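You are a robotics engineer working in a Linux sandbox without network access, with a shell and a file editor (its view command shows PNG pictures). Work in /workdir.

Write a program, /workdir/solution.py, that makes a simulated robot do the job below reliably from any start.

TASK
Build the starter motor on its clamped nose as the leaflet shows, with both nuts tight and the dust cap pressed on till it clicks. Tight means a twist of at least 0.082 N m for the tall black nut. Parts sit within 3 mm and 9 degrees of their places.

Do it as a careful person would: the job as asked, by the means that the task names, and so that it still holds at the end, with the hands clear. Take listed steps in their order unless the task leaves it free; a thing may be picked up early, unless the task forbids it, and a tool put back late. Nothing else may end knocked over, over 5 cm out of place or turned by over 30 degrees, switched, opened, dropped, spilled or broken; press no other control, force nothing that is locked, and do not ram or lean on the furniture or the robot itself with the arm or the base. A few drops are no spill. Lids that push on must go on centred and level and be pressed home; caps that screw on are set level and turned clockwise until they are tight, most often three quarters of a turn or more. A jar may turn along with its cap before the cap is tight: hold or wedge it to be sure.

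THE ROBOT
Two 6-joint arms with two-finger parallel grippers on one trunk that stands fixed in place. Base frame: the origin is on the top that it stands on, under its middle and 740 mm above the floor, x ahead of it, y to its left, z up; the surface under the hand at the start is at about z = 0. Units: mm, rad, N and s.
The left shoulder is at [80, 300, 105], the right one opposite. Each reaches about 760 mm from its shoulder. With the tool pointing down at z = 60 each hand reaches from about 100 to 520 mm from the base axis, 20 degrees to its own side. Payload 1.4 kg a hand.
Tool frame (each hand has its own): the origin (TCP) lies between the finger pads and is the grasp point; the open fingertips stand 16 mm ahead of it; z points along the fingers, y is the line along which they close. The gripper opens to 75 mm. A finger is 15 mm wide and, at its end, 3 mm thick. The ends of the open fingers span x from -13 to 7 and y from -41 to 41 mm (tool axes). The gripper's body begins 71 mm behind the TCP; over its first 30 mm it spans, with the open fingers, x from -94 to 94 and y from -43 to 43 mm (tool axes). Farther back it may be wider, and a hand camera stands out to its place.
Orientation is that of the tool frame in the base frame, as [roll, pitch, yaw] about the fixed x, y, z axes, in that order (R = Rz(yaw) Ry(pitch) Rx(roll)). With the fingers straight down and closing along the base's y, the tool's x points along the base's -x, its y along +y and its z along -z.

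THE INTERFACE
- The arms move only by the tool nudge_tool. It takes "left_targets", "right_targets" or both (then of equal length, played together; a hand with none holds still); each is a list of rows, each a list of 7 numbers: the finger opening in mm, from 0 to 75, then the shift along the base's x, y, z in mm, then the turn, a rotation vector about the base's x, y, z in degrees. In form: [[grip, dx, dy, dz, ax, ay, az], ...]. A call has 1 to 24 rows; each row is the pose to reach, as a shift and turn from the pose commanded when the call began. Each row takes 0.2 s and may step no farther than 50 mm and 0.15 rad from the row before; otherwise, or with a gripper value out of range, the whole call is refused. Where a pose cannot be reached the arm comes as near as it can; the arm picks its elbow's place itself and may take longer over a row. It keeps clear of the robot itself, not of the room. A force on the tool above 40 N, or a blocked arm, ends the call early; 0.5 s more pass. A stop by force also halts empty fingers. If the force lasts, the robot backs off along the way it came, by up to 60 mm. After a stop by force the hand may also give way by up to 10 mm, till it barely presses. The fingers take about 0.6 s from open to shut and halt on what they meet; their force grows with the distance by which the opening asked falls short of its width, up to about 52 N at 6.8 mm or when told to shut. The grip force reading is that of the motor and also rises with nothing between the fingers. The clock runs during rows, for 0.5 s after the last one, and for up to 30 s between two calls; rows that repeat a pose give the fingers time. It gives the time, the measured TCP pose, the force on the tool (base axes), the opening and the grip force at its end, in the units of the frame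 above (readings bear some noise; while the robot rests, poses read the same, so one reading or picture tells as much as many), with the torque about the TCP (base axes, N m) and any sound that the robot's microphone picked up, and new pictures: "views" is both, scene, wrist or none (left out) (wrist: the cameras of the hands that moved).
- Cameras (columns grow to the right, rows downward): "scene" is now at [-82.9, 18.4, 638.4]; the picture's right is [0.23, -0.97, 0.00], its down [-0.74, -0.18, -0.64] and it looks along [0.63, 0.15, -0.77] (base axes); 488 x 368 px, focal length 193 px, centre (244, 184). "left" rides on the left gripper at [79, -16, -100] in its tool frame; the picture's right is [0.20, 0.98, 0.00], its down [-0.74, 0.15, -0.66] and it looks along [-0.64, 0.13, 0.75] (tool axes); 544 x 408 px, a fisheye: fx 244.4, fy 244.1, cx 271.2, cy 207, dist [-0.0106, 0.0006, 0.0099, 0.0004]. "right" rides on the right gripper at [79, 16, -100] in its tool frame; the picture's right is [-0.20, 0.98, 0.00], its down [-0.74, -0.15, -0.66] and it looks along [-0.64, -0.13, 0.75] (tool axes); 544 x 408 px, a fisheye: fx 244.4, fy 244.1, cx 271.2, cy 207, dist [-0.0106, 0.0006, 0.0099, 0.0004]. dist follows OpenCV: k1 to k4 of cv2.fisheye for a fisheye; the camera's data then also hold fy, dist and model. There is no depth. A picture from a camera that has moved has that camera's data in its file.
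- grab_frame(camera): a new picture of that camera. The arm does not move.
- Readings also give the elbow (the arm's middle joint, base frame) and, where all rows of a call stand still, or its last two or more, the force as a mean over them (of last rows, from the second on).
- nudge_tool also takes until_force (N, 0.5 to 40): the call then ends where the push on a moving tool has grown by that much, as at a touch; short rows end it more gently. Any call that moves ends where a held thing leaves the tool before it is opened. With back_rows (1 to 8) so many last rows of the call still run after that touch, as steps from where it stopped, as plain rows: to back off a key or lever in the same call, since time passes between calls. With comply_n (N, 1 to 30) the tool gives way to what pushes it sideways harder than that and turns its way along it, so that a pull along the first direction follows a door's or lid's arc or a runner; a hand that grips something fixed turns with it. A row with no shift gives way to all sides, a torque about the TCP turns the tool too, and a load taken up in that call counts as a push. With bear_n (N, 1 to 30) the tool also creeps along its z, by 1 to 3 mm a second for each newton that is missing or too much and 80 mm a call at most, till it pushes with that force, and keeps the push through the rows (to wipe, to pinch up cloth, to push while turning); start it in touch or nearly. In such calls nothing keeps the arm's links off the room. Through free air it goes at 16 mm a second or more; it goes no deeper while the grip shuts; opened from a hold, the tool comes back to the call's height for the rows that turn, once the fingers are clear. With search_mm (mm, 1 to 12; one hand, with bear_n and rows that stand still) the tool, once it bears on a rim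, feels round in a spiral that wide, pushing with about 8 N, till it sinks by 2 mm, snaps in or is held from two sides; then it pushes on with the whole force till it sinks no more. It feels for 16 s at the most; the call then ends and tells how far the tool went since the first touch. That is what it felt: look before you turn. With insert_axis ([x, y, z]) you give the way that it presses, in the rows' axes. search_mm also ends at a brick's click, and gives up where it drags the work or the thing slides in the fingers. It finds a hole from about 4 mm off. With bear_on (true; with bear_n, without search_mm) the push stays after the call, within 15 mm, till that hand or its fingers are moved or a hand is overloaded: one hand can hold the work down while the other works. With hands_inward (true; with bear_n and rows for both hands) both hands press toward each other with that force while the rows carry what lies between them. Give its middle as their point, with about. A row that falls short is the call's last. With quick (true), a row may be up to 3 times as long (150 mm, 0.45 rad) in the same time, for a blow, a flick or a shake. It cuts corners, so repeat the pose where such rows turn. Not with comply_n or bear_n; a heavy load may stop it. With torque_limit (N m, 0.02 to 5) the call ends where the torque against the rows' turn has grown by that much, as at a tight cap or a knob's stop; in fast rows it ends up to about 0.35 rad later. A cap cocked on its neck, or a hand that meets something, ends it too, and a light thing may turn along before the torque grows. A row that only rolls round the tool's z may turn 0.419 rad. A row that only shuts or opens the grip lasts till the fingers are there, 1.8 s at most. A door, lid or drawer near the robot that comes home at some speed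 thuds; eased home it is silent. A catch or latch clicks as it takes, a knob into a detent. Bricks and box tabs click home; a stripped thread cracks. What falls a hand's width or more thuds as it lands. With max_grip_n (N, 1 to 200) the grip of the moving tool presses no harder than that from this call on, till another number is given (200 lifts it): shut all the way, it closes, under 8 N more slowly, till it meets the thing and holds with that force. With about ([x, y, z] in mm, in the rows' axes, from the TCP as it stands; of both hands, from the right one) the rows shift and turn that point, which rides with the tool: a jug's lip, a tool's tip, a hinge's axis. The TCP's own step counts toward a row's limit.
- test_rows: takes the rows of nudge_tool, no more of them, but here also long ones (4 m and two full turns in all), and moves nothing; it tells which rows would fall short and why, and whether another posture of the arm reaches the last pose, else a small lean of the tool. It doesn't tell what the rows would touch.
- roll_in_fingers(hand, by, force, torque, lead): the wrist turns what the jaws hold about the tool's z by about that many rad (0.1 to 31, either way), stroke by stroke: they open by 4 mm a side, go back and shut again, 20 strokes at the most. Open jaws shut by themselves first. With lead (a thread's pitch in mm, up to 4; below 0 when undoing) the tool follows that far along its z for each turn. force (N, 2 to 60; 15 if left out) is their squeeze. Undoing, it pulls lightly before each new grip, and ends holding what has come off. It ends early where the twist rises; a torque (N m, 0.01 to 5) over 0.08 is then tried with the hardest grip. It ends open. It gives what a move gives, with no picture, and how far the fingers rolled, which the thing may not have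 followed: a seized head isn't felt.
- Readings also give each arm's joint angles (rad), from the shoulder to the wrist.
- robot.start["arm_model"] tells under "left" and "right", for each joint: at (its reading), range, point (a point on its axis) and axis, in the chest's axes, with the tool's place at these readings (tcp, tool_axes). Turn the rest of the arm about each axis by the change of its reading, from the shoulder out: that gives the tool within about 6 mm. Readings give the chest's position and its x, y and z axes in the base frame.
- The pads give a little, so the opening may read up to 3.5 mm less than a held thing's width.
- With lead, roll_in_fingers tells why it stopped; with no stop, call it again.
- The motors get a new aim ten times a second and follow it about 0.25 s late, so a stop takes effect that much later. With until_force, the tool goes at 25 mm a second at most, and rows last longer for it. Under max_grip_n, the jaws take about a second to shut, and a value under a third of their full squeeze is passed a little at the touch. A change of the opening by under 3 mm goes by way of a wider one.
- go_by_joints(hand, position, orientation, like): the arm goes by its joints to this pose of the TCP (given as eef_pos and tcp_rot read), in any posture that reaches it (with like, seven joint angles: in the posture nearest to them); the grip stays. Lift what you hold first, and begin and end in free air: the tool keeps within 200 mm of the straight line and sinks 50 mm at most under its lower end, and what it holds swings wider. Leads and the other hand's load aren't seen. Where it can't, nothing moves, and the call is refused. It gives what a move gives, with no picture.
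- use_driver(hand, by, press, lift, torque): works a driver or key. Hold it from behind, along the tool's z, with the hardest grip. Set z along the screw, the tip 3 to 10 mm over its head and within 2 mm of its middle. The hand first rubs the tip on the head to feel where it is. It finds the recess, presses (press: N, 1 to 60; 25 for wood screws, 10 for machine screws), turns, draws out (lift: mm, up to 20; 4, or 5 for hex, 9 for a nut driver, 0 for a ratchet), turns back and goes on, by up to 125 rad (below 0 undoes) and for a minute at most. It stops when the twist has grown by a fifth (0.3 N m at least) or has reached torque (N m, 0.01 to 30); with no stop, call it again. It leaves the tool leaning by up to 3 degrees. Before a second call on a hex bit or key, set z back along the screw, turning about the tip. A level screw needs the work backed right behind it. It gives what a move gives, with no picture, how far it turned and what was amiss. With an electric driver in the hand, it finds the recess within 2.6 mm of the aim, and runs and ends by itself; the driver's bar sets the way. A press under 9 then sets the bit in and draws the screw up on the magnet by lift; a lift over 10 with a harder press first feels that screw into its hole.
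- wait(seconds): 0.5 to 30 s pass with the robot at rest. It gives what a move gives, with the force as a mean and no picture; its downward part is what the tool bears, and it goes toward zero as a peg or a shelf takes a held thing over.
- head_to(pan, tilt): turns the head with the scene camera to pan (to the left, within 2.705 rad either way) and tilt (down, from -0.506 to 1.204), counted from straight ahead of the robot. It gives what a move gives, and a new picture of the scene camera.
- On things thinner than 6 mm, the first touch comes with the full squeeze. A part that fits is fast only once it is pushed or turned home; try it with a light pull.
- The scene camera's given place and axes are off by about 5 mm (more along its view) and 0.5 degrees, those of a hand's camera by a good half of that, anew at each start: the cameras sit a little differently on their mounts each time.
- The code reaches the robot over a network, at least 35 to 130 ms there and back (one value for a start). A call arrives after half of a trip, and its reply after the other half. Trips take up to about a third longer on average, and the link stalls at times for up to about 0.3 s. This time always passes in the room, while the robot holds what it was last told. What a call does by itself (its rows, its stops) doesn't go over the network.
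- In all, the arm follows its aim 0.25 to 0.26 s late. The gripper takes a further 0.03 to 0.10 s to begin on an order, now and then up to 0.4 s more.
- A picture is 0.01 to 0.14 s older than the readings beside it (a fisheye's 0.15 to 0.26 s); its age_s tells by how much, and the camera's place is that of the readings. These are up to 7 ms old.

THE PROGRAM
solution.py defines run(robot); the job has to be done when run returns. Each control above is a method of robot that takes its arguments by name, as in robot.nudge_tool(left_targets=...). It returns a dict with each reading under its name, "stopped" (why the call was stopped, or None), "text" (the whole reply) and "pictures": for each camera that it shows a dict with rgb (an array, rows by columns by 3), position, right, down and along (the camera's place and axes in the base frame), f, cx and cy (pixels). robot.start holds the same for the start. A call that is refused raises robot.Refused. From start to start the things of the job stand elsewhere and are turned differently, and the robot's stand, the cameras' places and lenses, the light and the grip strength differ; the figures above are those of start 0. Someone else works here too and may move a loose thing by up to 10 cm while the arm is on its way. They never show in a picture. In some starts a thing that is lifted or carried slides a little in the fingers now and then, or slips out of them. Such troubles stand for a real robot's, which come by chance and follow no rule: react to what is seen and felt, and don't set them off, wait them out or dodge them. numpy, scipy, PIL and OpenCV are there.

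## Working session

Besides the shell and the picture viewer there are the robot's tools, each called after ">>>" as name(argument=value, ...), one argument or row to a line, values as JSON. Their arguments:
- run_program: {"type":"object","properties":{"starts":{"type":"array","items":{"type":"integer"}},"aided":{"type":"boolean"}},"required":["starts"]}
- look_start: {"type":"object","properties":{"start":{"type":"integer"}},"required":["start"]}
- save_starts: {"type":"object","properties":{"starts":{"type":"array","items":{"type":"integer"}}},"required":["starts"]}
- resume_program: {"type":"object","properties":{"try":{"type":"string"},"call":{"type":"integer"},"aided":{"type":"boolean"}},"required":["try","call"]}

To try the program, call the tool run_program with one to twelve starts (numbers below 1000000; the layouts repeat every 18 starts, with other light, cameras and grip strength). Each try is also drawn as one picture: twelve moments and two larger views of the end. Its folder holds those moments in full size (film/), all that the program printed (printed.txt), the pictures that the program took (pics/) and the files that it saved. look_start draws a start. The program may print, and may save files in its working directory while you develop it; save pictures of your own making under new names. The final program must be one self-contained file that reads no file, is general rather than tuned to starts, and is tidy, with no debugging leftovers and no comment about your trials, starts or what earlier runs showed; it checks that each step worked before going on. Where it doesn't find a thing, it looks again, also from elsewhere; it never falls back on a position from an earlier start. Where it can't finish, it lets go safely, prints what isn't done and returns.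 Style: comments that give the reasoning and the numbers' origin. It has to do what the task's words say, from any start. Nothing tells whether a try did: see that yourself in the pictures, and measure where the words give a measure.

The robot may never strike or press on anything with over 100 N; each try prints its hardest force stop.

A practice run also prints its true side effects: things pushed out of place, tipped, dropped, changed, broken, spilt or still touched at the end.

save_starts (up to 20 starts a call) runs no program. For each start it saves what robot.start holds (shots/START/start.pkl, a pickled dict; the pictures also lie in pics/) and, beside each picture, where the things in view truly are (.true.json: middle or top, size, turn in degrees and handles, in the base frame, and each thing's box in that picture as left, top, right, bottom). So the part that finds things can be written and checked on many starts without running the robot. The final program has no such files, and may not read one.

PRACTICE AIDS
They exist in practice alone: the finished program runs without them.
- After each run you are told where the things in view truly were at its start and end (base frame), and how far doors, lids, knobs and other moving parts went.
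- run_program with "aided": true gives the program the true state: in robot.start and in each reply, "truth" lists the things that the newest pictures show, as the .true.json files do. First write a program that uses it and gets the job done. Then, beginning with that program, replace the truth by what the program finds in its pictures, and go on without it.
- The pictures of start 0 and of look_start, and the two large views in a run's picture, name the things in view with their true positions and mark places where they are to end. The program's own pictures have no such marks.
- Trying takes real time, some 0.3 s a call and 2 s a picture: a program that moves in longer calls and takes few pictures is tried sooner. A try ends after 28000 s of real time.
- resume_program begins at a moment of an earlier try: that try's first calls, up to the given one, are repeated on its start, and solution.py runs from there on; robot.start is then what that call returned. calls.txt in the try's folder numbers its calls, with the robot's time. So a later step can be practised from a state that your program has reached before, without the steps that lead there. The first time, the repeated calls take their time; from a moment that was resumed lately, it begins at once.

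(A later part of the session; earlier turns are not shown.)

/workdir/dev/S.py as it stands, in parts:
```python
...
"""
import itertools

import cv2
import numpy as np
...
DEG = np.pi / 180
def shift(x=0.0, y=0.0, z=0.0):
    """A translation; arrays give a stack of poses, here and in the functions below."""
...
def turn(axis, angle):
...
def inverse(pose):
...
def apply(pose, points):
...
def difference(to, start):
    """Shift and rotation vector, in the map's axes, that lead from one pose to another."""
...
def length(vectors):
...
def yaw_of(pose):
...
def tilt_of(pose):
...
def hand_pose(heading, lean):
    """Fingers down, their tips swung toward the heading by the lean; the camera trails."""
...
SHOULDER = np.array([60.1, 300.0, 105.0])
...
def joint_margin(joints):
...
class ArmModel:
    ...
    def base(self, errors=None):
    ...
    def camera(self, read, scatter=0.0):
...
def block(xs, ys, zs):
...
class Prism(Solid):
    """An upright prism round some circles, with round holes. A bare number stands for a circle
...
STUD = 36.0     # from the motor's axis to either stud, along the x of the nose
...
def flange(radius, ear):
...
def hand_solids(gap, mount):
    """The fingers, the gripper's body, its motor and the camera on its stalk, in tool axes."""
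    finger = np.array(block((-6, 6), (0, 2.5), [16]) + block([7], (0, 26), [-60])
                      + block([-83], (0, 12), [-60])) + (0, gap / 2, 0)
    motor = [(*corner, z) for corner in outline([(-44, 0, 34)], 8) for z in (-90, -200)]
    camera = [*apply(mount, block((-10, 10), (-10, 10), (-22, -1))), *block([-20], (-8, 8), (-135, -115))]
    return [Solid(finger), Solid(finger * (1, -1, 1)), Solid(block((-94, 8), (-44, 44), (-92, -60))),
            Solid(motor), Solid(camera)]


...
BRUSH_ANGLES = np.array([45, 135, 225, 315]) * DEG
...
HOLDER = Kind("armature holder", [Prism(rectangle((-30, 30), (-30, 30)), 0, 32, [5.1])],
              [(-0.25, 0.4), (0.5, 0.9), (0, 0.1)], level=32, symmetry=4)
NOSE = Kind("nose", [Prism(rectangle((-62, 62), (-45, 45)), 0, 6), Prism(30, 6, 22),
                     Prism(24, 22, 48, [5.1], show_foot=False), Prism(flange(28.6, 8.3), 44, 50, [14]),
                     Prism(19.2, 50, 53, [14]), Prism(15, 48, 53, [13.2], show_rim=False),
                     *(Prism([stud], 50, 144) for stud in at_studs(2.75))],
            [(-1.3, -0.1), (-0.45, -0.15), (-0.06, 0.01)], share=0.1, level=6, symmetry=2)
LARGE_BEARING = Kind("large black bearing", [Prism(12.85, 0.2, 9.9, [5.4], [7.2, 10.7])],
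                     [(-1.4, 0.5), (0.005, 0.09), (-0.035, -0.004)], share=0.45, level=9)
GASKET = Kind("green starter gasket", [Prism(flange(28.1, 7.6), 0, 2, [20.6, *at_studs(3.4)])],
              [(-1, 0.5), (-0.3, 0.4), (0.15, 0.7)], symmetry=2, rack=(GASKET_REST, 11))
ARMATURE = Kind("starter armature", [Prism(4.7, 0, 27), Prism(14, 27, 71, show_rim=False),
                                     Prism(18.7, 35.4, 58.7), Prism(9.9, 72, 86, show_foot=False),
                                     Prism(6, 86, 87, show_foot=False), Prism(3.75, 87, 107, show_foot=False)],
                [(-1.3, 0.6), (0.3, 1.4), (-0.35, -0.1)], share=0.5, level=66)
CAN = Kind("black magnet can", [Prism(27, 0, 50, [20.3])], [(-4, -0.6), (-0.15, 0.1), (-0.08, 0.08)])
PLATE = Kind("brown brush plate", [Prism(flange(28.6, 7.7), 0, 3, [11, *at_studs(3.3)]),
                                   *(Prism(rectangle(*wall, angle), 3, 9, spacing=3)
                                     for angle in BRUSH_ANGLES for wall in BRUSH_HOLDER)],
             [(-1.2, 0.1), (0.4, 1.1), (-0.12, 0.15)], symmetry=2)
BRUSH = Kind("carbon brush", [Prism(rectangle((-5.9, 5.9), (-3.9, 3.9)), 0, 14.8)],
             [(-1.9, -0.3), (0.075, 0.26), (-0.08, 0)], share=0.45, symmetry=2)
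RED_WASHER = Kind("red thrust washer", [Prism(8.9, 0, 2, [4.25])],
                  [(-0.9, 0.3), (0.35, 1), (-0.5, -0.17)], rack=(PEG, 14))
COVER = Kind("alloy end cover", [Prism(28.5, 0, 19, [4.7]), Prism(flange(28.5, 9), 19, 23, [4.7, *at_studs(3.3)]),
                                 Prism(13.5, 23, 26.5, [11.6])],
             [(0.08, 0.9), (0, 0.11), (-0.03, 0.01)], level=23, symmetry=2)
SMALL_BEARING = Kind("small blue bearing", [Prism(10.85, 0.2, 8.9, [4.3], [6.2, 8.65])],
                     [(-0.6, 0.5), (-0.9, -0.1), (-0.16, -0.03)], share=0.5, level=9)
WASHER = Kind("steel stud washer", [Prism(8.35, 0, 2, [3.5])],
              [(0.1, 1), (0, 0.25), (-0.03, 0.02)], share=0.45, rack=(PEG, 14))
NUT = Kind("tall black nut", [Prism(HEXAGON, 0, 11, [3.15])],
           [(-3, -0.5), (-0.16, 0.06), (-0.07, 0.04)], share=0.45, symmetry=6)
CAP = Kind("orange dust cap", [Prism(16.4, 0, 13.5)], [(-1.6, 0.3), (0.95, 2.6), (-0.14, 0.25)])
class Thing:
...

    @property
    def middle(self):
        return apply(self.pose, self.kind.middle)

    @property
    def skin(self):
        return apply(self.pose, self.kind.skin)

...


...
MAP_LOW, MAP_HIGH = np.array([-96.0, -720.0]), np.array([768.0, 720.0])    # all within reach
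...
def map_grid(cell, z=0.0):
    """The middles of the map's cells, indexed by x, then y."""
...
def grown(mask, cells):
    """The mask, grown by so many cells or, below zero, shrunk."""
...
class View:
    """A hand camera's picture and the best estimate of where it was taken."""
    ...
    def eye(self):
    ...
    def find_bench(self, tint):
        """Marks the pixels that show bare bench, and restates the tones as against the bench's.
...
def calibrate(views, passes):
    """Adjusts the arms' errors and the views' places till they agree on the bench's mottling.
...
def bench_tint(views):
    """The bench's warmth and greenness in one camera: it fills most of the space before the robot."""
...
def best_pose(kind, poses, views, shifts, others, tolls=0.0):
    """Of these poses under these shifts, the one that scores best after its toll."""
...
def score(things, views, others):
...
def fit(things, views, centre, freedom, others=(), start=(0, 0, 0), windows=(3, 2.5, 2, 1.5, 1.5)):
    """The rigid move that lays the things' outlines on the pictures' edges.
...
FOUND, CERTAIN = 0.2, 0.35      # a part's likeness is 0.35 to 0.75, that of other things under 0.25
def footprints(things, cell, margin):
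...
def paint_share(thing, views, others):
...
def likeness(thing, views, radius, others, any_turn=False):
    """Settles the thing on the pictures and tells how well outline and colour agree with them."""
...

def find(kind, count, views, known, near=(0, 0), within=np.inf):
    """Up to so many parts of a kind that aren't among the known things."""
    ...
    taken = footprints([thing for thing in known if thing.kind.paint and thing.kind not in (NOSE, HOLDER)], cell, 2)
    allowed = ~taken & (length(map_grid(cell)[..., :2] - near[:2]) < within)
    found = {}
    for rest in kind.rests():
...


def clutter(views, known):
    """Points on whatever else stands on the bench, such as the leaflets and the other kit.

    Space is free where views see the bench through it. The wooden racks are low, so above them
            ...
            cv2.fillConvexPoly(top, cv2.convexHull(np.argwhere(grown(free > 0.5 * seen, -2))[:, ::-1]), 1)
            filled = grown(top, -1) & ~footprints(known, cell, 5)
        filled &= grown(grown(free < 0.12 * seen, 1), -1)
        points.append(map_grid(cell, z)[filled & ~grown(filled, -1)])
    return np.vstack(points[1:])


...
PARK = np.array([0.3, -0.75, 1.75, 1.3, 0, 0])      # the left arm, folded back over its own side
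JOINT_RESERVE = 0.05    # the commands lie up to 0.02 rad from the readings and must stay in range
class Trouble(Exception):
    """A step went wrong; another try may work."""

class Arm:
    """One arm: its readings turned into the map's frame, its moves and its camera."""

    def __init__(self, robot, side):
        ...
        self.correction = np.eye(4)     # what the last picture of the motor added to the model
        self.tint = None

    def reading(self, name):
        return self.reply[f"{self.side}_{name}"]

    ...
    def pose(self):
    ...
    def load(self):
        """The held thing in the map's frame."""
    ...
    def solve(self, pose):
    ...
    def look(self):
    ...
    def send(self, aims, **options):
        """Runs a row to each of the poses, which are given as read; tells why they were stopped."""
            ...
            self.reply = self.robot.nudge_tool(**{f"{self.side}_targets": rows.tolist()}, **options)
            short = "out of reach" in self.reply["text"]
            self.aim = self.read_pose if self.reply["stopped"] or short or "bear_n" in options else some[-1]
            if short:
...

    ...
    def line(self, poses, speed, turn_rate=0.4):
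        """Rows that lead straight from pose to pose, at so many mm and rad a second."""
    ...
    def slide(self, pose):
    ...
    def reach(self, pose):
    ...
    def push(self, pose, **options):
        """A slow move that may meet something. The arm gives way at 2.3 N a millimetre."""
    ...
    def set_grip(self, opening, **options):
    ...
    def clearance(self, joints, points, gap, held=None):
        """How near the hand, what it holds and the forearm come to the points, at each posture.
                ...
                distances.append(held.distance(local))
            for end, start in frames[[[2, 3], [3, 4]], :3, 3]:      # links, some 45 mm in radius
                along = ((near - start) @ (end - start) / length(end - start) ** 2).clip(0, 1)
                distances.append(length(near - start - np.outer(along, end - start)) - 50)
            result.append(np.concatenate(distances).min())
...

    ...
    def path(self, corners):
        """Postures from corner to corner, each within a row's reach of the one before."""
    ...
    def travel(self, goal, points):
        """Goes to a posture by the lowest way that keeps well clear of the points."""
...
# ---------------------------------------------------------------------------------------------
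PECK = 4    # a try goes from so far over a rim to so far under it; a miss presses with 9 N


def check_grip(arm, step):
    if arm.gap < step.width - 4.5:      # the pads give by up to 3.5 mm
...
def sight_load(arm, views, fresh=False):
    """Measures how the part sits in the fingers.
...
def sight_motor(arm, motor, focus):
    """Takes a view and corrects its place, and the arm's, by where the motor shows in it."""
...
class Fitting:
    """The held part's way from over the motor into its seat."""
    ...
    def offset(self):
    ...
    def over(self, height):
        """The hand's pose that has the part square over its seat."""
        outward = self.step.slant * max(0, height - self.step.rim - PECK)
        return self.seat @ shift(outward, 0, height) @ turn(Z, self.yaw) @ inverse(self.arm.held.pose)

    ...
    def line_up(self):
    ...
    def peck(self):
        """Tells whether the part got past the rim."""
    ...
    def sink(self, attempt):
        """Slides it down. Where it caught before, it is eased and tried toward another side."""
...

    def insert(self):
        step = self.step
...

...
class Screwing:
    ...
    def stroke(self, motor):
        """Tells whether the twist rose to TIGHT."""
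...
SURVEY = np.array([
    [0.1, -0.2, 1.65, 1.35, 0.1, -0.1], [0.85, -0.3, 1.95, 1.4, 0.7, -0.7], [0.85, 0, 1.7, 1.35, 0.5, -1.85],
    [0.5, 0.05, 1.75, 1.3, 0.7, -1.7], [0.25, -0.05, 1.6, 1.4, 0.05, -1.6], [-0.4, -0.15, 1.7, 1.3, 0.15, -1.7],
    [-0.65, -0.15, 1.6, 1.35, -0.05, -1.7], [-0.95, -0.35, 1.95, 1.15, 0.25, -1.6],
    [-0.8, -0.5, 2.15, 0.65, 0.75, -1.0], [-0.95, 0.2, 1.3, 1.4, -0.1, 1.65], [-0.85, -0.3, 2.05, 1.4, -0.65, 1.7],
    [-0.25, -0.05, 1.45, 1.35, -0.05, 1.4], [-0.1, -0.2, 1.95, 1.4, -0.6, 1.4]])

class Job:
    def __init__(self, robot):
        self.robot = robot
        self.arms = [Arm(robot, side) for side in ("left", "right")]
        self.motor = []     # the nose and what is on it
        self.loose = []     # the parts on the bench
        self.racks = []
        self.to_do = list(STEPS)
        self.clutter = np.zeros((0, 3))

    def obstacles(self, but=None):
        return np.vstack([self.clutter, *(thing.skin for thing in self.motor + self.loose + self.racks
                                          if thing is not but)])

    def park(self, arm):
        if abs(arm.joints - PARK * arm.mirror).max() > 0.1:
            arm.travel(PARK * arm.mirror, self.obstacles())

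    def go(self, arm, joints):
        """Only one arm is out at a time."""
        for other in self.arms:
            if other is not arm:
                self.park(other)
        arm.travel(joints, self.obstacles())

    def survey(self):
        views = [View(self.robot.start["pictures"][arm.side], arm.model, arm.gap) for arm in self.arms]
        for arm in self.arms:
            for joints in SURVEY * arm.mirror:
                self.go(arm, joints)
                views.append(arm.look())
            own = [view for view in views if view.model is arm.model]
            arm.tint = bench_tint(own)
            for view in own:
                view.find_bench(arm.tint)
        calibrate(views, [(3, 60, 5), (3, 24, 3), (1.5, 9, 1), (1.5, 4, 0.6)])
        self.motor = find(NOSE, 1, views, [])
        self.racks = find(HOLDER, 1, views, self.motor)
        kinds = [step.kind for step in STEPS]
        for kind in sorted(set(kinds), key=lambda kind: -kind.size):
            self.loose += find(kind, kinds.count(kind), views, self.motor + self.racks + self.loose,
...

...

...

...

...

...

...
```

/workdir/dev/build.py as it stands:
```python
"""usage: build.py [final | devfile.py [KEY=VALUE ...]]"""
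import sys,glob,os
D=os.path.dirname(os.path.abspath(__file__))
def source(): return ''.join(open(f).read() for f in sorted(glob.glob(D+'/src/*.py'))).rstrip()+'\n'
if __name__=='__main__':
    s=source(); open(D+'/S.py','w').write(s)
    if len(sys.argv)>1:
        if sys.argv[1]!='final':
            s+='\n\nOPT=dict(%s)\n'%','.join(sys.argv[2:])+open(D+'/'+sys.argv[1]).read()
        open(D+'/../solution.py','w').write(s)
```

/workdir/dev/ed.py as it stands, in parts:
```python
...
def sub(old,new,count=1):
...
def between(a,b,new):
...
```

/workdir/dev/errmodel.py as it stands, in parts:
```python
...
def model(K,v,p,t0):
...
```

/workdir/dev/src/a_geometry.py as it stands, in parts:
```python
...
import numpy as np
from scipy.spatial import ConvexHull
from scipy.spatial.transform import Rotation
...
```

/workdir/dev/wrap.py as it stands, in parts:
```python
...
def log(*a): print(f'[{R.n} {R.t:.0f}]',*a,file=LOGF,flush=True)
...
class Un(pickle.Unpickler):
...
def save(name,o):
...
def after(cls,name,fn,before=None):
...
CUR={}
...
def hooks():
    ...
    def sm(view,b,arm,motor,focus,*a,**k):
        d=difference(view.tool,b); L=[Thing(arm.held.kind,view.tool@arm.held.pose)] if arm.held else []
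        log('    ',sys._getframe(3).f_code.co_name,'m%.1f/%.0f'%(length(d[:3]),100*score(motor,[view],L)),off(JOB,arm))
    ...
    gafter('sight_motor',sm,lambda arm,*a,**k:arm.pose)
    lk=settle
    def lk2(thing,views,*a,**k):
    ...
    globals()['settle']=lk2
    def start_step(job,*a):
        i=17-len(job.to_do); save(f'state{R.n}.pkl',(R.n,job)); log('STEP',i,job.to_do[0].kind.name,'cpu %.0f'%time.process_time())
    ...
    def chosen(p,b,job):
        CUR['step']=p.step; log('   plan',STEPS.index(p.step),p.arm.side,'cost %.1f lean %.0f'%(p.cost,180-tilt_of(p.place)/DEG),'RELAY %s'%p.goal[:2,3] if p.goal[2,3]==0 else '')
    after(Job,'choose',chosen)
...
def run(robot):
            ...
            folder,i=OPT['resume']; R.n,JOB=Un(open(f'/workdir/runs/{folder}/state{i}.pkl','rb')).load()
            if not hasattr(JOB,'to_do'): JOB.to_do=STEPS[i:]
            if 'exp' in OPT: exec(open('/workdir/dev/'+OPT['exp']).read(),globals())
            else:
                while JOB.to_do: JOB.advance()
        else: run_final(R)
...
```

View /workdir/tmp/a.png

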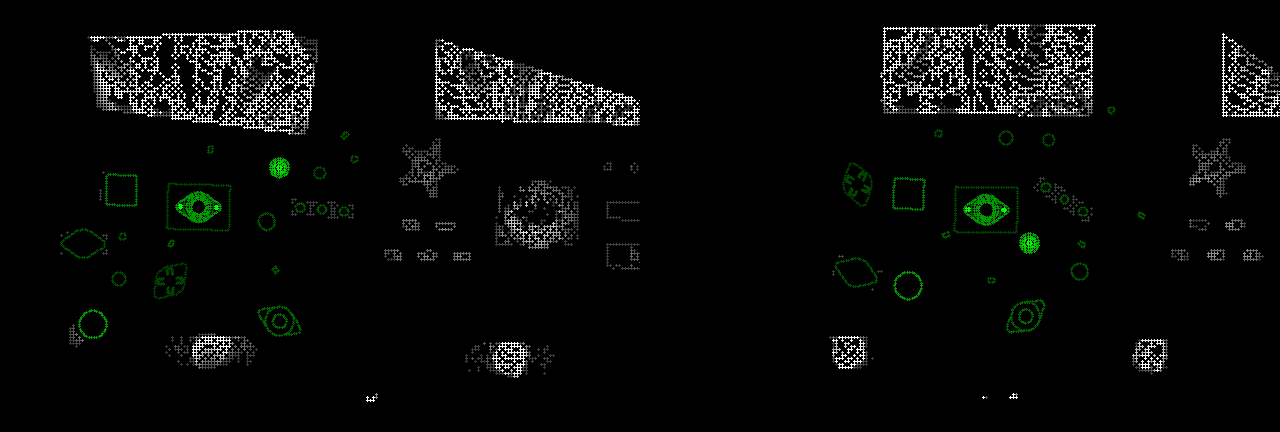

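```bash
cd /workdir/dev; cat > src/h_plan.py <<'EOF'
# ---------------------------------------------------------------------------------------------
# The leaflet's steps, and how to hold each part
# ---------------------------------------------------------------------------------------------
HOVER = 30      # from this high over its grasp the hand looks at a part
APPROACH = 12   # from this high over the first thing that a part can meet it looks at the motor
PECK = 4        # a try goes from so far over a rim to so far under it; a miss presses with 9 N
THREAD = 6.0    # a nut slides down its stud till it is this high over its washer


class Step:
    """One part and its place.

    seat:   its pose on the nose
    rim:    how high over the seat it is when it has to slip onto or into something
    width:  its width between the fingers, and tip: how high up it their ends come
    leans:  the hand's leans that suit it, in degrees, the best first
    let_go: how high over the seat it is let go, where the hand can't follow it down
    above:  how high over the seat it has to pass something else on its way to the rim
    slant:  how far outward it keeps for each millimetre that it has yet to sink to the rim"""

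    def __init__(self, kind, seat, rim, width, tip, leans=(25, 32, 18, 40, 10), let_go=0.0, above=0, slant=0.0):
        self.kind, self.seat, self.rim, self.width, self.tip = kind, seat, rim, width, tip
        self.leans, self.let_go, self.slant = leans, let_go, slant
        self.arrival = max(rim, above) + APPROACH
        self.flanged = kind.radius > STUD
        self.opening = min(75, max(width, 12) + 12)
        self.releasing = width + 4

    def way_in(self, height):
        """The part's pose, from its seat, while it is still so high."""
        return shift(self.slant * max(0, height - self.rim - PECK), 0, height)

    def grasp(self, lean, heading=0, cant=0):
        """The tool's pose on the part, whose axis passes amid what the pads cover of it."""
        hand = turn(X, cant * DEG) @ hand_pose(0, lean * DEG)
        if not -20 < lean < 50:
            grip = min(self.tip + 5.5, self.kind.height - 3)
            return turn(Z, heading * DEG) @ shift(z=grip) @ hand @ shift(z=-12)
        covered = (self.kind.prisms[0].top - self.tip) / np.tan(max(lean, 1) * DEG)
        behind = min(3.6, covered / 2) if self.tip < 0 else 3.6
        return turn(Z, heading * DEG) @ shift(-behind, 0, self.tip) @ hand @ shift(-6, 0, -16)

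    def grasps(self, lying, rough):
        """Each grasp with what speaks against it.

        The fingers keep off the ears of a flange. A part that has fallen over is taken at a slant,
        and so can be turned upright. Rough grasps will do to move a part about on the bench."""
        leans, headings, cants = self.leans, (0, 15, -15, 28, -28) if self.flanged else (0,), (0,)
        if lying:
            leans = (50, 57, -50, -57) + (70, 90, 115, -70, -90) * rough
        elif rough:
            leans, cants = (25, 32, 18, 40, 10, 47, 0, -12), (0, 14, -14) if self.tip > 0 else (0,)
        if rough and self.kind.symmetry and not self.flanged:
            headings = range(0, 360 // self.kind.symmetry, 30)
        return [(0.15 * rank + abs(np.sin(2 * heading * DEG)) / 3, self.grasp(lean, heading, cant))
                for rank, lean in enumerate(leans) for heading in headings for cant in cants]


# The heights follow from the parts' sizes: the studs end at 144, the armature's shaft at 140,
# its commutator at 119 and its core at 92. A brush slides down the commutator into its holder.
STEPS = [
    Step(LARGE_BEARING, shift(z=48), rim=5, width=26, tip=4.5, leans=(40, 46, 33)),
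    Step(GASKET, shift(z=50), rim=94, width=56.2, tip=-2.5, let_go=30),
    Step(ARMATURE, shift(z=33), rim=25, width=19.8, tip=73.5),
    Step(CAN, shift(z=52), rim=39.7, width=54, tip=36, above=88),
    Step(PLATE, shift(z=102), rim=42, width=57.2, tip=-0.5),
    *(Step(BRUSH, turn(Z, angle) @ shift(15.9, 0, 105), rim=6, width=7.8, tip=9,
           leans=(18, 25, 10, 32, 3), slant=0.8) for angle in BRUSH_ANGLES),
    Step(RED_WASHER, shift(z=120), rim=20, width=17.8, tip=-2.5, let_go=7),
    Step(COVER, shift(z=105), rim=20, width=57, tip=7, above=35),
    Step(SMALL_BEARING, shift(z=128), rim=12, width=22, tip=3.5),
    *(Step(WASHER, shift(x, 0, 128), rim=16, width=16.7, tip=-2.5, let_go=7) for x in (STUD, -STUD)),
    *(Step(NUT, shift(x, 0, 130 + THREAD), rim=14 - THREAD, width=12, tip=3) for x in (STUD, -STUD)),
    Step(CAP, shift(z=128), rim=9, width=32.8, tip=4),
]

# A way to carry a thing. The hand takes it at the pose pick and arrives over its goal at the
# pose arrival. The goal is its seat, unless a stopover on the bench is given.
Plan = namedtuple("Plan", "cost step arm grasp thing pick arrival stopover", defaults=[None] * 4)


def cheapest_first(plans):
    return sorted((plan for plan in plans if plan.cost < np.inf), key=lambda plan: plan.cost)


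def tool_poses(thing, grasp, gap):
    """The tool's pose for each turn in which the thing looks the same, kept out of the bench."""
    count = thing.kind.symmetry or 24
    tools = thing.pose @ turn(Z, np.arange(count) * 2 * np.pi / count) @ grasp
    lowest = tools[:, Z, 3] + 16 * tools[:, Z, Z] - abs(tools[:, Z, :2]) @ (6, gap / 2)
    return shift(z=np.maximum(0, -0.5 - lowest)) @ tools


def easiest(plan, thing, lead_in, gap, points):
    """The tool pose on the thing to which the arm can best come down the lead-in, and its cost."""
    tools = tool_poses(thing, plan.grasp, gap)
    low, high = plan.arm.solve(tools), plan.arm.solve(lead_in @ tools)
    margin = np.minimum(joint_margin(low), joint_margin(high)) - JOINT_RESERVE
    askew = abs(tools[:, Z, Y])
    costs = 0.02 / (abs(margin) + 0.01) + 0.2 * low[:, 4] ** 2 + 0.1 * low[:, 5] ** 2 + 4 * askew
    costs[(margin < 0) | (askew > 0.3) | (tools[:, Z, Z] > 0)] = np.inf
    best = np.inf, tools[0]
    for i in np.argsort(costs):
        if costs[i] >= best[0]:
            break
        room = plan.arm.clearance(np.array([low[i], high[i]]), points, gap).min()
        cost = costs[i] + 4 / (min(abs(room), 10) + 1) - 4 / 11
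        if room > 0 and cost < best[0]:
            best = cost, tools[i]
    return best


def with_pick(plans, thing, points):
    """Those of the plans whose hand can get at the thing."""
    found = []
    for plan in plans:
        cost, pick = easiest(plan, thing, shift(z=HOVER), plan.step.opening, points)
        found.append(plan._replace(cost=plan.cost + cost, thing=thing, pick=pick))
    return cheapest_first(found)


def with_seat(plans, nose, points):
    """Those of the plans whose hand can bring its part home."""
    found = []
    for plan in plans:
        step = plan.step
        low, high = (nose.pose @ step.seat @ step.way_in(height) for height in (step.let_go, step.arrival))
        cost, place = easiest(plan, Thing(step.kind, low), high @ inverse(low), step.releasing, points)
        found.append(plan._replace(cost=plan.cost + cost, arrival=high @ inverse(low) @ place))
    return cheapest_first(found)


def with_stopover(plans, stopover, points):
    """Those of the plans whose hand can put its part down like this."""
    found = []
    for plan in plans:
        cost, place = easiest(plan, stopover, shift(z=HOVER), plan.step.opening, points)
        found.append(plan._replace(cost=plan.cost + cost, arrival=shift(z=HOVER) @ place, stopover=stopover))
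    return cheapest_first(found)


EOF
cat > src/j_nut.py <<'EOF'
# ---------------------------------------------------------------------------------------------
# Turning a nut
# ---------------------------------------------------------------------------------------------
PITCH = 1.0             # the studs are M6
STROKE = 120 * DEG      # two flats of the hexagon, and nearly all that the wrist allows
NOTCH = 8 * DEG         # turned so far on its washer, a nut's twist grows by up to 0.04 N m
TIGHT = 0.165           # N m: twice what is asked, since the reading is good to about 0.03 only


class Screwing:
    """The tool can't point straight down as high up as the nuts, so the wrist alone can't turn
    them. The leaning hand circles about the stud instead, stroke by stroke."""

    def __init__(self, arm, step, nut, lean, motor, points):
        self.arm, self.step, self.nut = arm, step, nut
        self.others = [thing for thing in motor if thing is not nut]
        self.grasp = step.grasp(lean)
        self.stud = apply(motor[0].pose @ step.seat, [0, 0, -THREAD])
        self.friction = None        # headings, and the twist read there while the nut ran free
        self.sightings = []         # how much higher than reckoned the nut showed
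        away = self.stud - arm.model.base()[:3, 3]
        self.heading = np.arctan2(away[Y], away[X])
        swings = np.linspace(-STROKE / 2, STROKE / 2, 25)
        joints = arm.solve(self.hand(self.heading + swings, 10))
        usable = joint_margin(joints) > JOINT_RESERVE
        usable[usable] = arm.clearance(joints[usable], points, step.opening) > 0
        self.swing = abs(swings[~usable]).min(initial=STROKE / 2 + 5 * DEG) - 5 * DEG
        self.first, self.last = self.heading + self.swing, self.heading - self.swing

    @property
    def height(self):
        return self.nut.pose[Z, 3] - self.stud[Z]

    def hand(self, heading, rise=0.0):
        return shift(*self.stud) @ shift(z=max(0, self.height) + rise) @ turn(Z, heading) @ self.grasp

    def circle(self, end, rise):
        headings = np.linspace(self.heading, end, 2 + int(abs(end - self.heading) / 0.13))
        aims = self.arm.line(self.hand(headings, rise), 200, 0.7)
        stopped = self.arm.send(aims + aims[-1:])
        if stopped:
            raise Trouble(f"a stroke was stopped: {stopped}")
        self.heading = end

    def sight(self):
        """Corrects the nut's reckoned height where three pictures running say that it lags."""
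        view = sight_motor(self.arm, self.others, self.stud)
        rises = np.outer(np.arange(-1, THREAD + 3, 0.25) - self.height, (0, 0, 1))
        self.sightings.append((best_pose(NUT, [self.nut.pose], [view], rises, self.others) - self.nut.pose)[Z, 3])
        if len(self.sightings) > 2 and min(self.sightings[-3:]) > 1:
            self.nut.pose = shift(z=min(self.sightings[-3:]) - 0.5) @ self.nut.pose
            self.sightings = []

    def take_hold(self):
        """Grips the nut by its flats, as far counter-clockwise as the hand gets."""
        self.circle(self.first + 0.02 - (self.first + 0.02 - yaw_of(self.nut.pose)) % (60 * DEG), 0)
        self.sight()
        if length(difference(self.hand(self.heading), self.arm.pose)[:3]) > 1.5:
            self.arm.slide(self.hand(self.heading))
        self.arm.set_grip(self.step.width - 10)
        if self.arm.gap < self.step.width - 4.5:
            raise Trouble("the fingers missed a nut")
        if self.arm.gap > self.step.width:      # they are on its corners
            self.nut.pose = self.nut.pose @ turn(Z, 25 * DEG)
            self.arm.set_grip(self.step.opening)
            return False
        return True

    def turn_to(self, heading):
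        """Turns it with a light push, so that the thread takes; gives the twist that is read."""
        angle = heading - self.heading
        self.circle(heading, -2 if self.height > 3 else -1)
        self.nut.pose = self.nut.pose @ turn(Z, angle) @ shift(z=PITCH * angle / (2 * np.pi))
        return self.twist()

    def twist(self):
        lever = (self.arm.pose[:3, 3] - self.stud) / 1000
        return self.arm.reading("wrist_torque")[Z] + np.cross(lever, self.arm.reading("wrist_force"))[Z]

    def notches(self):
        return np.linspace(self.heading, self.last, 2 + int((self.heading - self.last) / NOTCH - 0.1))[1:]

    def run_down(self):
        """Turns the nut till it is just short of its washer."""
        for _ in range(int(3 * THREAD / PITCH * np.pi / self.swing)):
            if self.height < 0.6:
                return
            if self.take_hold():
                self.turn_to(self.last)
                self.arm.set_grip(self.step.opening)
        raise Trouble("a nut doesn't take its thread")

    def learn_friction(self):
        """The joints' friction shows as a twist too. A stroke with open fingers tells how much."""
        self.circle(self.first, 0)
        headings, twists = self.notches(), []
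        for heading in headings:
            self.circle(heading, 0)
            twists.append(self.twist())
        self.friction = np.polynomial.Polynomial.fit(headings[1:], twists[1:], 2)

    def steady_twist(self):
        twists = [self.twist()]
        for _ in range(4):
            self.arm.send([self.arm.aim])
            twists.append(self.twist())
        return np.mean(twists) - self.friction(self.heading)

    def tighten(self):
        """Turns it notch by notch till it is tight, and gives the twist. The nut prises the jaws
        apart before it slips between them, which takes well over TIGHT unless the grip is weak."""
        if self.friction is None:
            self.learn_friction()
        for _ in range(10):
            if self.take_hold():
                gap = self.arm.gap
                for heading in self.notches():
                    if self.turn_to(heading) - self.friction(heading) > TIGHT - 0.05 or self.arm.gap > gap + 0.6:
                        twist = self.steady_twist()
                        if twist > TIGHT or self.arm.gap > gap + 0.6:
                            break
                else:
                    twist = 0
                self.arm.set_grip(self.step.opening)
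                if twist > 0.75 * TIGHT:
                    return twist
        raise Trouble("a nut doesn't get tight")


EOF
cat > /tmp/e.py <<'EOF'
import sys; sys.path.insert(0,'/workdir/dev')
from ed import *
sub("import itertools\n","import itertools\nfrom collections import namedtuple\n")
sub("PECK = 4    # a try goes from so far over a rim to so far under it; a miss presses with 9 N\n\n\n","")
sub('''        outward = self.step.slant * max(0, height - self.step.rim - PECK)
        return self.seat @ shift(outward, 0, height) @''','''        return self.seat @ self.step.way_in(height) @''')
between('    def insert(self):',None,'''    def feel(self):
        """Lets the hand feel round for the way in; tells whether the part got past the rim."""
        self.arm.send([self.arm.aim] * 3, bear_n=4, search_mm=4, insert_axis=[0, 0, -1])
        self.sight()
        return self.height < self.step.rim - PECK / 2

    def insert(self):
        step = self.step
        for tries in range(1, 9):
            self.line_up()
            if self.peck() or tries % 4 == 0 and self.feel():
                for attempt in range(8):
                    self.sink(attempt)
                    if self.height < (step.let_go + 4 if step.let_go else 1.8):
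                        return
                    if attempt and self.height > step.rim - 2.5:
                        break
        raise Trouble(f"the {step.kind.name} won't go in")

    def press_home(self):
        """Presses harder and harder, up to about 30 N, till the snap is heard."""
        for depth in range(4, 26, 3):
            if self.arm.snapped:
                return
            self.arm.push(self.onward(-depth))
        if not self.arm.snapped:
            raise Trouble(f"the {self.step.kind.name} didn't click")

    def release(self):
        """Lets go and gives the part as it should now sit."""
        part = Thing(self.step.kind, self.seat @ turn(Z, self.yaw))
        if self.step.kind is CAP:
            self.arm.push(self.over(-1))
        self.arm.set_grip(self.step.releasing)
        self.arm.held = None
        self.arm.slide(shift(z=15) @ self.arm.pose)
        return part


def seat_error(arm, part, motor):
    """How far over its seat a part shows in a new picture; None if it doesn't show."""
    view = sight_motor(arm, motor + [part], part.middle)
    rises = np.outer(np.arange(-2, 30, 0.5), (0, 0, 1))
    seen = Thing(part.kind, best_pose(part.kind, [part.pose], [view], rises, motor, 0.004 * length(rises)))
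    return (seen.pose - part.pose)[Z, 3] if score([seen], [view], motor) > 0.15 else None


''')
sub('''        self.tint = None

''','''        self.tint = None
        self.snapped = False            # whether a snap was heard since it last took something

''')
sub('''            short = "out of reach" in self.reply["text"]
''','''            self.snapped |= any(sound in str(self.reply.get("heard")) for sound in ("snap", "click"))
            short = "out of reach" in self.reply["text"]
''')
sub("links, some 45 mm in radius","links, some 35 mm in radius"); sub("end - start)) - 50)","end - start)) - 42)")
sub('''block([7], (0, 26), [-60])
                      + block([-83], (0, 12), [-60])) + (0, gap / 2, 0)''','''block([7], (0, 25), [-57])
                      + block([-83], (0, 12), [-60]) + block((-83, 7), (0, 6), [-70])) + (0, gap / 2, 0)''')
sub("(-44, 44), (-92, -60)))","(-44, 44), (-92, -67)))")
sub('''            filled = grown(top, -1) & ~footprints(known, cell, 5)
''','''            by_robot = length(abs(map_grid(cell)[..., :2]) - SHOULDER[:2]) < 130
            filled = grown(top, -1) & ~footprints(known, cell, 5) & ~by_robot
            bare = map_grid(cell)[grown(free > 0.5 * seen, -2) & grown(top, -12)]
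''')
sub('''    return np.vstack(points[1:])
''','''    posts = [Prism([(*SHOULDER[:2] * (1, side), 40)], 0, 140).skin() for side in (1, -1)]
    return np.vstack(points[1:] + posts), bare
''')
sub('''"""Points on whatever else stands on the bench, such as the leaflets and the other kit.
''','''"""Points on whatever else stands on the bench, such as the leaflets, the other kit and the
    arms' posts, and points where it is bare.
''')
between('class Job:',None,'''class Job:
    def __init__(self, robot):
        self.robot = robot
        self.arms = [Arm(robot, side) for side in ("left", "right")]
        self.to_do = list(STEPS)
        self.nuts_tight = False
        self.motor = []     # the nose and what is on it
        self.loose = []     # the parts on the bench
        self.racks = []
        self.clutter = self.bare = np.zeros((0, 3))
        self.last_seen = {}     # by kind, where a part was before it went missing
        self.plan = None        # the one being carried out
        self.failed = []        # those that went wrong

    def obstacles(self, but=None):
        return np.vstack([self.clutter, *(thing.skin for thing in self.motor + self.loose + self.racks
                                          if thing is not but)])

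    def park(self, arm):
        if abs(arm.joints - PARK * arm.mirror).max() > 0.1:
            arm.travel(PARK * arm.mirror, self.obstacles())

    def go(self, arm, joints):
        """Only one arm is out at a time."""
        for other in self.arms:
            if other is not arm:
                self.park(other)
        arm.travel(joints, self.obstacles())

    # Looking ---------------------------------------------------------------------------------
    def survey(self):
        views = [View(self.robot.start["pictures"][arm.side], arm.model, arm.gap) for arm in self.arms]
        for arm in self.arms:
            for joints in SURVEY * arm.mirror:
                self.go(arm, joints)
                views.append(arm.look())
            own = [view for view in views if view.model is arm.model]
            arm.tint = bench_tint(own)
            for view in own:
                view.find_bench(arm.tint)
        calibrate(views, [(3, 60, 5), (3, 24, 3), (1.5, 9, 1), (1.5, 4, 0.6)])
        self.motor = find(NOSE, 1, views, []) or self.search(NOSE, 1, np.array([350, 0, 0]))
        self.racks = find(HOLDER, 1, views, self.motor)
        kinds = [step.kind for step in STEPS]
        for kind in sorted(set(kinds), key=lambda kind: -kind.size):
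            self.note(find(kind, kinds.count(kind), views, self.motor + self.racks + self.loose))
        self.clutter, self.bare = clutter(views, self.motor + self.racks + self.loose)

    def note(self, things):
        self.loose += things
        for thing in things:
            if thing.kind.rack and thing.pose[Z, 3] > 10:
                self.racks.append(Thing(thing.kind.rack[0], thing.pose @ shift(z=-thing.kind.rack[1])))
            cells = ((self.clutter[:, :2] - MAP_LOW) / 6).astype(int)
            self.clutter = self.clutter[~footprints([thing], 6, 12)[tuple(cells.T)]]

    def search(self, kind, count, near):
        """Looks again: round the given spot, then all over, then all over from other places."""
        for swing in (0, 0.2, -0.2):
            stops = [(arm, joints) for arm in self.arms for joints in (SURVEY + swing * np.eye(6)[0]) * arm.mirror
                     if swing == 0 or arm.clearance(joints[None], self.obstacles(), arm.gap)[0] > 15]
            order = np.argsort([length((arm.model.camera(joints)[:3, 3] - near)[:2]) for arm, joints in stops])
            views = []
            for batch in (order[:7], order[7:]):
                for arm, joints in (stops[i] for i in sorted(batch)):
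                    self.go(arm, joints)
                    views.append(arm.look())
                calibrate(views[-len(batch):], [(1.5, 9, 1), (1.5, 4, 0.6)])
                found = find(kind, count, views, self.motor + self.racks + self.loose)
                if found:
                    return found
        raise GiveUp(f"the {kind.name} is nowhere to be seen")

    def neighbours(self, thing):
        return [other for other in self.motor + self.loose + self.racks
                if other is not thing and length(other.middle - thing.middle) < 3 * other.kind.size + 20]

    # Planning --------------------------------------------------------------------------------
    def holds(self, steps, lying, rough=False):
        """Plans as far as the arm and the grasp go. What failed before costs more."""
        return [Plan(cost + 0.4 * sum(plan.arm is arm and np.allclose(plan.grasp, grasp) for plan in self.failed),
                     step, arm, grasp)
                for step in steps for arm in self.arms for cost, grasp in step.grasps(lying, rough)]

    def stopovers(self, kind, rests, points):
        """The part on free spots of the bench, those between the arms and the motor first."""
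        spots = self.bare[np.argsort(length(self.bare - (270, 0.7 * self.motor[0].middle[Y], 0)))]
        room = KDTree(points[:, :2]).query(spots[:, :2])[0]
        spots = spots[room > max(kind.size + 10, 35)]
        for _ in range(14):
            if len(spots):
                for rest in rests:
                    count = 6 if tilt_of(rest) > 0.8 else 3 if kind.symmetry == 2 else 1
                    for yaw in np.arange(count) * 60 * DEG:
                        yield Thing(kind, shift(*spots[0]) @ turn(Z, yaw) @ rest)
                spots = spots[length(spots - spots[0]) > 50]

    def relays(self, homeward, thing):
        """Plans to move a thing to where a hand can take it home from."""
        points, kind = self.obstacles(thing), thing.kind
        plans = with_pick(self.holds(self.to_do[:1], thing.lying, rough=True), thing, points)[:16]
        # The armature is too top-heavy to be stood on its shaft for choice.
        rests = [np.eye(4)] * (kind is not ARMATURE or not thing.lying) + kind.rests()[1:] * thing.lying
        for stopover in self.stopovers(kind, rests, points) if plans else ():
            for onward in with_pick(homeward[stopover.lying], stopover, points)[:1]:
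                for plan in with_stopover(plans, stopover, points)[:1]:
                    yield plan._replace(cost=plan.cost + onward.cost)

    def choose(self):
        """The plan for the next part. Parts that are alike may go in in any order."""
        kind = self.to_do[0].kind
        steps = [step for step in self.to_do if step.kind is kind]
        if not any(thing.kind is kind for thing in self.loose):
            self.note(self.search(kind, len(steps), self.last_seen.get(kind, self.motor[0].middle)))
        things = [thing for thing in self.loose if thing.kind is kind]
        points = self.obstacles(things[0] if len(things) == 1 else None)
        homeward = [with_seat(self.holds(steps, lying), self.motor[0], points) for lying in (False, True)]
        plans = [plan for thing in things for plan in with_pick(homeward[thing.lying], thing, self.obstacles(thing))]
        if not plans:
            plans = [plan for thing in things for plan in itertools.islice(self.relays(homeward, thing), 8)]
        if not plans:
            raise GiveUp(f"no hand can bring the {kind.name} to its place")
        return cheapest_first(plans)[0]

    # Carrying --------------------------------------------------------------------------------
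    def pick(self, plan):
        arm, step, thing = plan.arm, plan.step, plan.thing
        arm.grip = step.opening
        self.go(arm, arm.solve(shift(z=HOVER) @ plan.pick))
        self.last_seen[thing.kind] = thing.middle
        if likeness(thing, [arm.look()], 8, self.neighbours(thing), any_turn=not thing.lying) < FOUND:
            self.loose.remove(thing)
            raise Trouble(f"the {thing.kind.name} isn't where it was")
        tools = tool_poses(thing, plan.grasp, step.opening)
        turns = length(difference(tools, plan.pick)[:, 3:])
        if turns.min() > 0.25:
            raise Trouble(f"the {thing.kind.name} has turned")
        goal = tools[turns.argmin()]
        arm.slide(shift(z=10) @ goal)
        arm.reach(goal)
        arm.set_grip(step.width - 10)
        arm.held, arm.snapped = Thing(thing.kind, inverse(arm.pose) @ thing.pose), False
        self.loose.remove(thing)
        arm.slide(shift(z=HOVER) @ goal)
        check_grip(arm, step)
        # The jaws have centred it.
        arm.held.pose = shift(y=-arm.held.middle[Y]) @ arm.held.pose
        sight_load(arm, [arm.look()], fresh=True)

    def put_down(self, plan):
        arm, rest = plan.arm, plan.stopover
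        self.go(arm, arm.solve(plan.arrival))
        check_grip(arm, plan.step)
        sight_load(arm, [arm.look()])
        tools = tool_poses(rest, inverse(arm.held.pose), plan.step.opening)
        goal = tools[length(difference(tools, arm.pose)[:, 3:]).argmin()]
        arm.slide(shift(z=6) @ goal)
        arm.push(shift(z=-1) @ goal)
        arm.set_grip(plan.step.opening)
        self.loose.append(rest)
        arm.held = None
        arm.slide(shift(z=HOVER) @ goal)

    def put_in(self, plan):
        arm, step = plan.arm, plan.step
        self.go(arm, arm.solve(plan.arrival))
        fitting = Fitting(arm, step, self.motor)
        fitting.insert()
        if step.kind is CAP:
            fitting.press_home()
        part = fitting.release()
        seat_error(arm, part, self.motor)
        self.motor.append(part)
        self.to_do.remove(step)

    def tighten_nuts(self):
        """Runs both nuts down before tightening either: one alone would tip the cover. Tightening
        the second may ease the first, which is therefore tried again."""
        screwings = []
        for nut in (thing for thing in self.motor if thing.kind is NUT):
            step = min((step for step in STEPS if step.kind is NUT),
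                       key=lambda step: length((self.motor[0].pose @ step.seat - nut.pose)[:2, 3]))
            screwings.append(max((Screwing(arm, step, nut, lean, self.motor, self.obstacles(nut))
                                  for lean in (32, 25, 40) for arm in self.arms), key=lambda way: way.swing))
        first, second = screwings
        for screwing, work in ((first, first.run_down), (second, second.run_down),
                               (second, second.tighten), (first, first.tighten), (second, second.tighten)):
            arm = screwing.arm
            arm.grip = screwing.step.opening
            screwing.heading = (screwing.first + screwing.last) / 2
            self.go(arm, arm.solve(screwing.hand(screwing.heading, 15)))
            arm.slide(screwing.hand(screwing.heading))
            work()
            screwing.circle((screwing.first + screwing.last) / 2, 0)
            arm.slide(screwing.hand(screwing.heading, 15))
        self.nuts_tight = True

    def advance(self):
        self.plan = None
        if self.to_do[0].kind is CAP and not self.nuts_tight:
            self.tighten_nuts()
            return
        self.plan = self.choose()
        self.pick(self.plan)
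        if self.plan.stopover:
            self.put_down(self.plan)
        else:
            self.put_in(self.plan)

    def recover(self):
        """Empties the hands after a trouble: what one still holds goes back on the bench."""
        for arm in self.arms:
            if arm.held and arm.gap < self.plan.step.width - 4.5:
                self.last_seen[arm.held.kind], arm.held = arm.load.middle, None
            if arm.held:
                step, points = self.plan.step, self.obstacles()
                fitting = Fitting(arm, step, self.motor)
                if length(fitting.offset[:2, 3]) < 20 and fitting.height < step.arrival:
                    arm.push(shift(z=step.arrival - APPROACH / 2 - fitting.height) @ arm.pose)
                as_held = [Plan(0, step, arm, inverse(arm.held.pose))]
                plans = (plan for stopover in self.stopovers(step.kind, [np.eye(4)], points)
                         for plan in with_stopover(as_held, stopover, points))
                self.put_down(next(plans))
            elif arm.gap > arm.grip + 3:
                arm.set_grip(arm.gap + 12)

    def build(self):
        troubles = []
        while self.to_do:
            try:
                self.recover()
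                self.advance()
            except (Trouble, self.robot.Refused) as trouble:
                print(f"Trying again: {trouble}")
                self.failed += [self.plan] if self.plan else []
                troubles.append(len(self.to_do))
                if troubles.count(len(self.to_do)) > 8:
                    raise GiveUp(trouble) from trouble


def run(robot):
    job = Job(robot)
    try:
        job.survey()
        job.build()
        print("The motor is built.")
    except GiveUp as reason:
        print(f"Stopped: {reason}. Not done:", ", ".join(step.kind.name for step in job.to_do))
    for arm in job.arms:
        job.park(arm)
''')
sub('''class Arm:
''','''class GiveUp(Exception):
    """The job can't be finished."""


class Arm:
''')
sub('''    @property
    def skin(self):
        return apply(self.pose''','''    @property
    def lying(self):
        return bool(tilt_of(self.pose) > 0.8)

    @property
    def skin(self):
        return apply(self.pose''')
sub("def find(kind, count, views, known, near=(0, 0), within=np.inf):","def find(kind, count, views, known):")
sub('''    allowed = ~taken & (length(map_grid(cell)[..., :2] - near[:2]) < within)
''','''    allowed = ~taken & (length(map_grid(cell) - known[0].middle) < 600 if known else True)
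''')
s=open('wrap.py').read()
s=s.replace("tilt_of(p.place)","tilt_of(p.arrival)").replace("'RELAY %s'%p.goal[:2,3] if p.goal[2,3]==0 else ''","'RELAY %s'%p.stopover.middle if p.stopover else ''")
s=s.replace("while JOB.to_do: JOB.advance()","JOB.build(); [JOB.park(a) for a in JOB.arms]")
s=s.replace("""            if not hasattr(JOB,'to_do'): JOB.to_do=STEPS[i:]\n""","")
i=s.index("    lk=settle"); j=s.index("    def start_step")
s=s[:i]+'''    def lk(s,p,thing,views,radius,others,**k):
        if len(views)==1 and sys._getframe(2).f_code.co_name!='find':
            d=difference(thing.pose,p); log('   like',thing.middle,d[:3],'%.0f L%.0f s%.0f p%.0f'%(d[5]/DEG,100*s,100*score([thing],views,others),100*paint_share(thing,views,others))); cv2.imwrite(f'dbg/{R.n:04d}.png',crop(views[0],thing.middle,thing.kind.size+12,300,[thing],text=f'{R.n}'))
    gafter('likeness',lk,lambda t,*a,**k:t.pose.copy())
    def fd(r,b,kind,count,views,known):
        if len(r)<count or CUR.get('step'): log('   find',kind.name,len(views),[(t.middle,t.lying) for t in r])
        if OPT.get('views') and kind is NOSE or CUR.get('step') and len(views)<10: save(f'views{R.n}.pkl',[{k:getattr(v,k) for k in ('rgb','pose','read','lens','gap','model')} for v in views])
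    gafter('find',fd)
    def se(r,b,arm,part,motor):
        v=CUR['view']; log('   SEAT',r,'s%.0f p%.0f'%(100*score([part],[v],motor),100*paint_share(part,[v],motor)))
    gafter('seat_error',se)
    after(Screwing,'tighten',lambda r,b,s:log('   TIGHT',s.arm.side,'%.2f h %.2f seen %s fr'%(r,s.height,np.array(s.sightings[-3:])),100*s.friction(np.linspace(s.first,s.last,3))))
    after(Screwing,'run_down',lambda r,b,s:log('   DOWN',s.arm.side,'%.0f'%(2*s.swing/DEG),np.array(s.sightings[::3])))
    after(Screwing,'steady_twist',lambda r,b,s:log('   twist %.2f'%r,s.arm.gap))
    globals()['print']=lambda *a,**k:PRINT(*a,**k) if k else (log('PRINT',*a),PRINT(*a))
'''+s[j:]
s=s.replace("CUR={}","CUR={}; PRINT=print")
s=s.replace("""        d=difference(view.tool,b); L=""","""        CUR['view']=view
        if isinstance(sys._getframe(2).f_locals.get('self'),Screwing): return
        d=difference(view.tool,b); L=""")
open('wrap.py','w').write(s)
EOF
python /tmp/e.py; cat > t.py <<'EOF'
from dv import *
import os
class R: pass
def job_for(s):
    M,V,tr=pickle.load(open(f'../tmp/S{s}.pkl','rb'))
    r=R(); r.start=pickle.load(open(f'../runs/006_start{s}/log.pkl','rb'))[0]; J=Job(r)
    for a in J.arms: a.model=M[a.side]
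    K,P=pickle.load(open(f'../tmp/K{s}.pkl','rb'))
    if not isinstance(P,tuple): P=clutter(V,[Thing(BY[n],p) for n,p in K]); pickle.dump((K,P),open(f'../tmp/K{s}.pkl','wb'))
    K=[Thing(BY[n],p) for n,p in K]
    J.motor=K[:1]; J.clutter,J.bare=P; ks=[st.kind for st in STEPS]; J.loose=[t for t in K if t.kind in ks]; J.racks=[t for t in K[1:] if t.kind not in ks]
    return J
def nos(*a): raise GiveUp()
Job.search=nos
if __name__=='__main__':
  for s in map(int,sys.argv[1:]):
    J=job_for(s); o=[]; t0=time.time()
    while J.to_do:
        try: p=J.choose()
        except GiveUp:
            st=J.to_do.pop(0); o.append(st.kind.name.split()[-1][:3]+':XX%s'%[t.middle[:2].round().tolist() for t in J.loose if t.kind is st.kind]); J.motor.append(Thing(st.kind,J.motor[0].pose@st.seat)); continue
        J.loose.remove(p.thing); relay=bool(p.stopover)
        if relay or p.cost>2.2: o.append(p.step.kind.name.split()[-1][:3]+':%s%.1f/%.0f'%(p.arm.side[0],p.cost,180-tilt_of(p.arrival)/DEG)+'R'*int(relay))
        if relay: J.loose.append(p.stopover)
        else: J.to_do.remove(p.step); J.motor.append(Thing(p.step.kind,J.motor[0].pose@p.step.seat))
    J.motor.pop(); print(s,round(time.time()-t0),*o,[[round(2*Screwing(a,st,n,32,J.motor,J.obstacles(n)).swing/DEG) for a in J.arms] for st in STEPS[14:16] for n in J.motor[-2:] if length((J.motor[0].pose@st.seat-n.pose)[:2,3])<1])
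EOF
export OMP_NUM_THREADS=1; python t.py 0 1 2 3 4 5 & (sleep 2; python t.py 6 7 8 9 10 11); wait
```

```text
Traceback (most recent call last):
  File "/workdir/dev/t.py", line 19, in <module>
    try: p=J.choose()
           ~~~~~~~~^^
  File "/workdir/dev/S.py", line 1683, in choose
    plans = [plan for thing in things for plan in itertools.islice(self.relays(homeward, thing), 8)]
                                                  ~~~~~~~~~~~~~~~~^^^^^^^^^^^^^^^^^^^^^^^^^^^^^^^^^
  File "/workdir/dev/S.py", line 1667, in relays
    for stopover in self.stopovers(kind, rests, points) if plans else ():
                    ^^^^^^^^^^^^^^^^^^^^^^^^^^^^^^^^^^^^^^^^^^^^^^^^^^^^
  File "/workdir/dev/S.py", line 1651, in stopovers
    room = KDTree(points[:, :2]).query(spots[:, :2])[0]
           ^^^^^^
NameError: name 'KDTree' is not defined
Traceback (most recent call last):
  File "/workdir/dev/t.py", line 19, in <module>
    try: p=J.choose()
           ~~~~~~~~^^
  File "/workdir/dev/S.py", line 1683, in choose
    plans = [plan for thing in things for plan in itertools.islice(self.relays(homeward, thing), 8)]
                                                  ~~~~~~~~~~~~~~~~^^^^^^^^^^^^^^^^^^^^^^^^^^^^^^^^^
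  File "/workdir/dev/S.py", line 1667, in relays
    for stopover in self.stopovers(kind, rests, points) if plans else ():
                    ^^^^^^^^^^^^^^^^^^^^^^^^^^^^^^^^^^^^^^^^^^^^^^^^^^^^
  File "/workdir/dev/S.py", line 1651, in stopovers
    room = KDTree(points[:, :2]).query(spots[:, :2])[0]
           ^^^^^^
NameError: name 'KDTree' is not defined
```

```bash
cd /workdir/dev; sed -i 's/import ConvexHull$/import ConvexHull, KDTree/' src/a_geometry.py; export OMP_NUM_THREADS=1; python t.py 0 1 2 3 4 5 2>&1 | tail -8 & (sleep 2; python t.py 6 7 8 9 10 11 2>&1 | tail -8); wait
```

```text
0 13 bru:r2.4/32R [[120, 110], [120, 120]]
1 15 bru:l2.3/25 [[120, 120], [120, 120]]
2 12 bea:r2.2/46 [[120, -10], [120, 100]]
3 14 nut:l1.2/40R [[120, 120], [120, 120]]
4 14 bru:r2.0/32R [[120, 120], [120, 120]]
5 11 [[120, 120], [120, 120]]
6 20 bru:l1.9/40R bru:l2.7/40R [[120, 120], [120, 120]]
7 18 bru:r1.9/25R bru:r3.5/40R bea:XX[] [[120, 110], [120, 120]]
8 11 bru:l3.4/0R [[120, -10], [120, -10]]
9 13 arm:XX[] pla:r3.4/47R bru:r4.9/32 [[120, 120], [120, 120]]
10 13 bea:r2.9/46 bru:r1.8/25R [[120, 120], [120, 120]]
11 12 nut:r1.7/47R [[120, 120], [120, 120]]
```

```bash
cd /workdir/dev; python build.py wrap.py views=1; (nohup sh -c 'for i in $(seq 1 200); do free -m | awk "/Mem/{print \$3}"; sleep 10; done' > ../tmp/mem.txt 2>&1 &) ; df -h /workdir | tail -1
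```

```text
/dev/vda        252G  4.3G   77G   6% /
```

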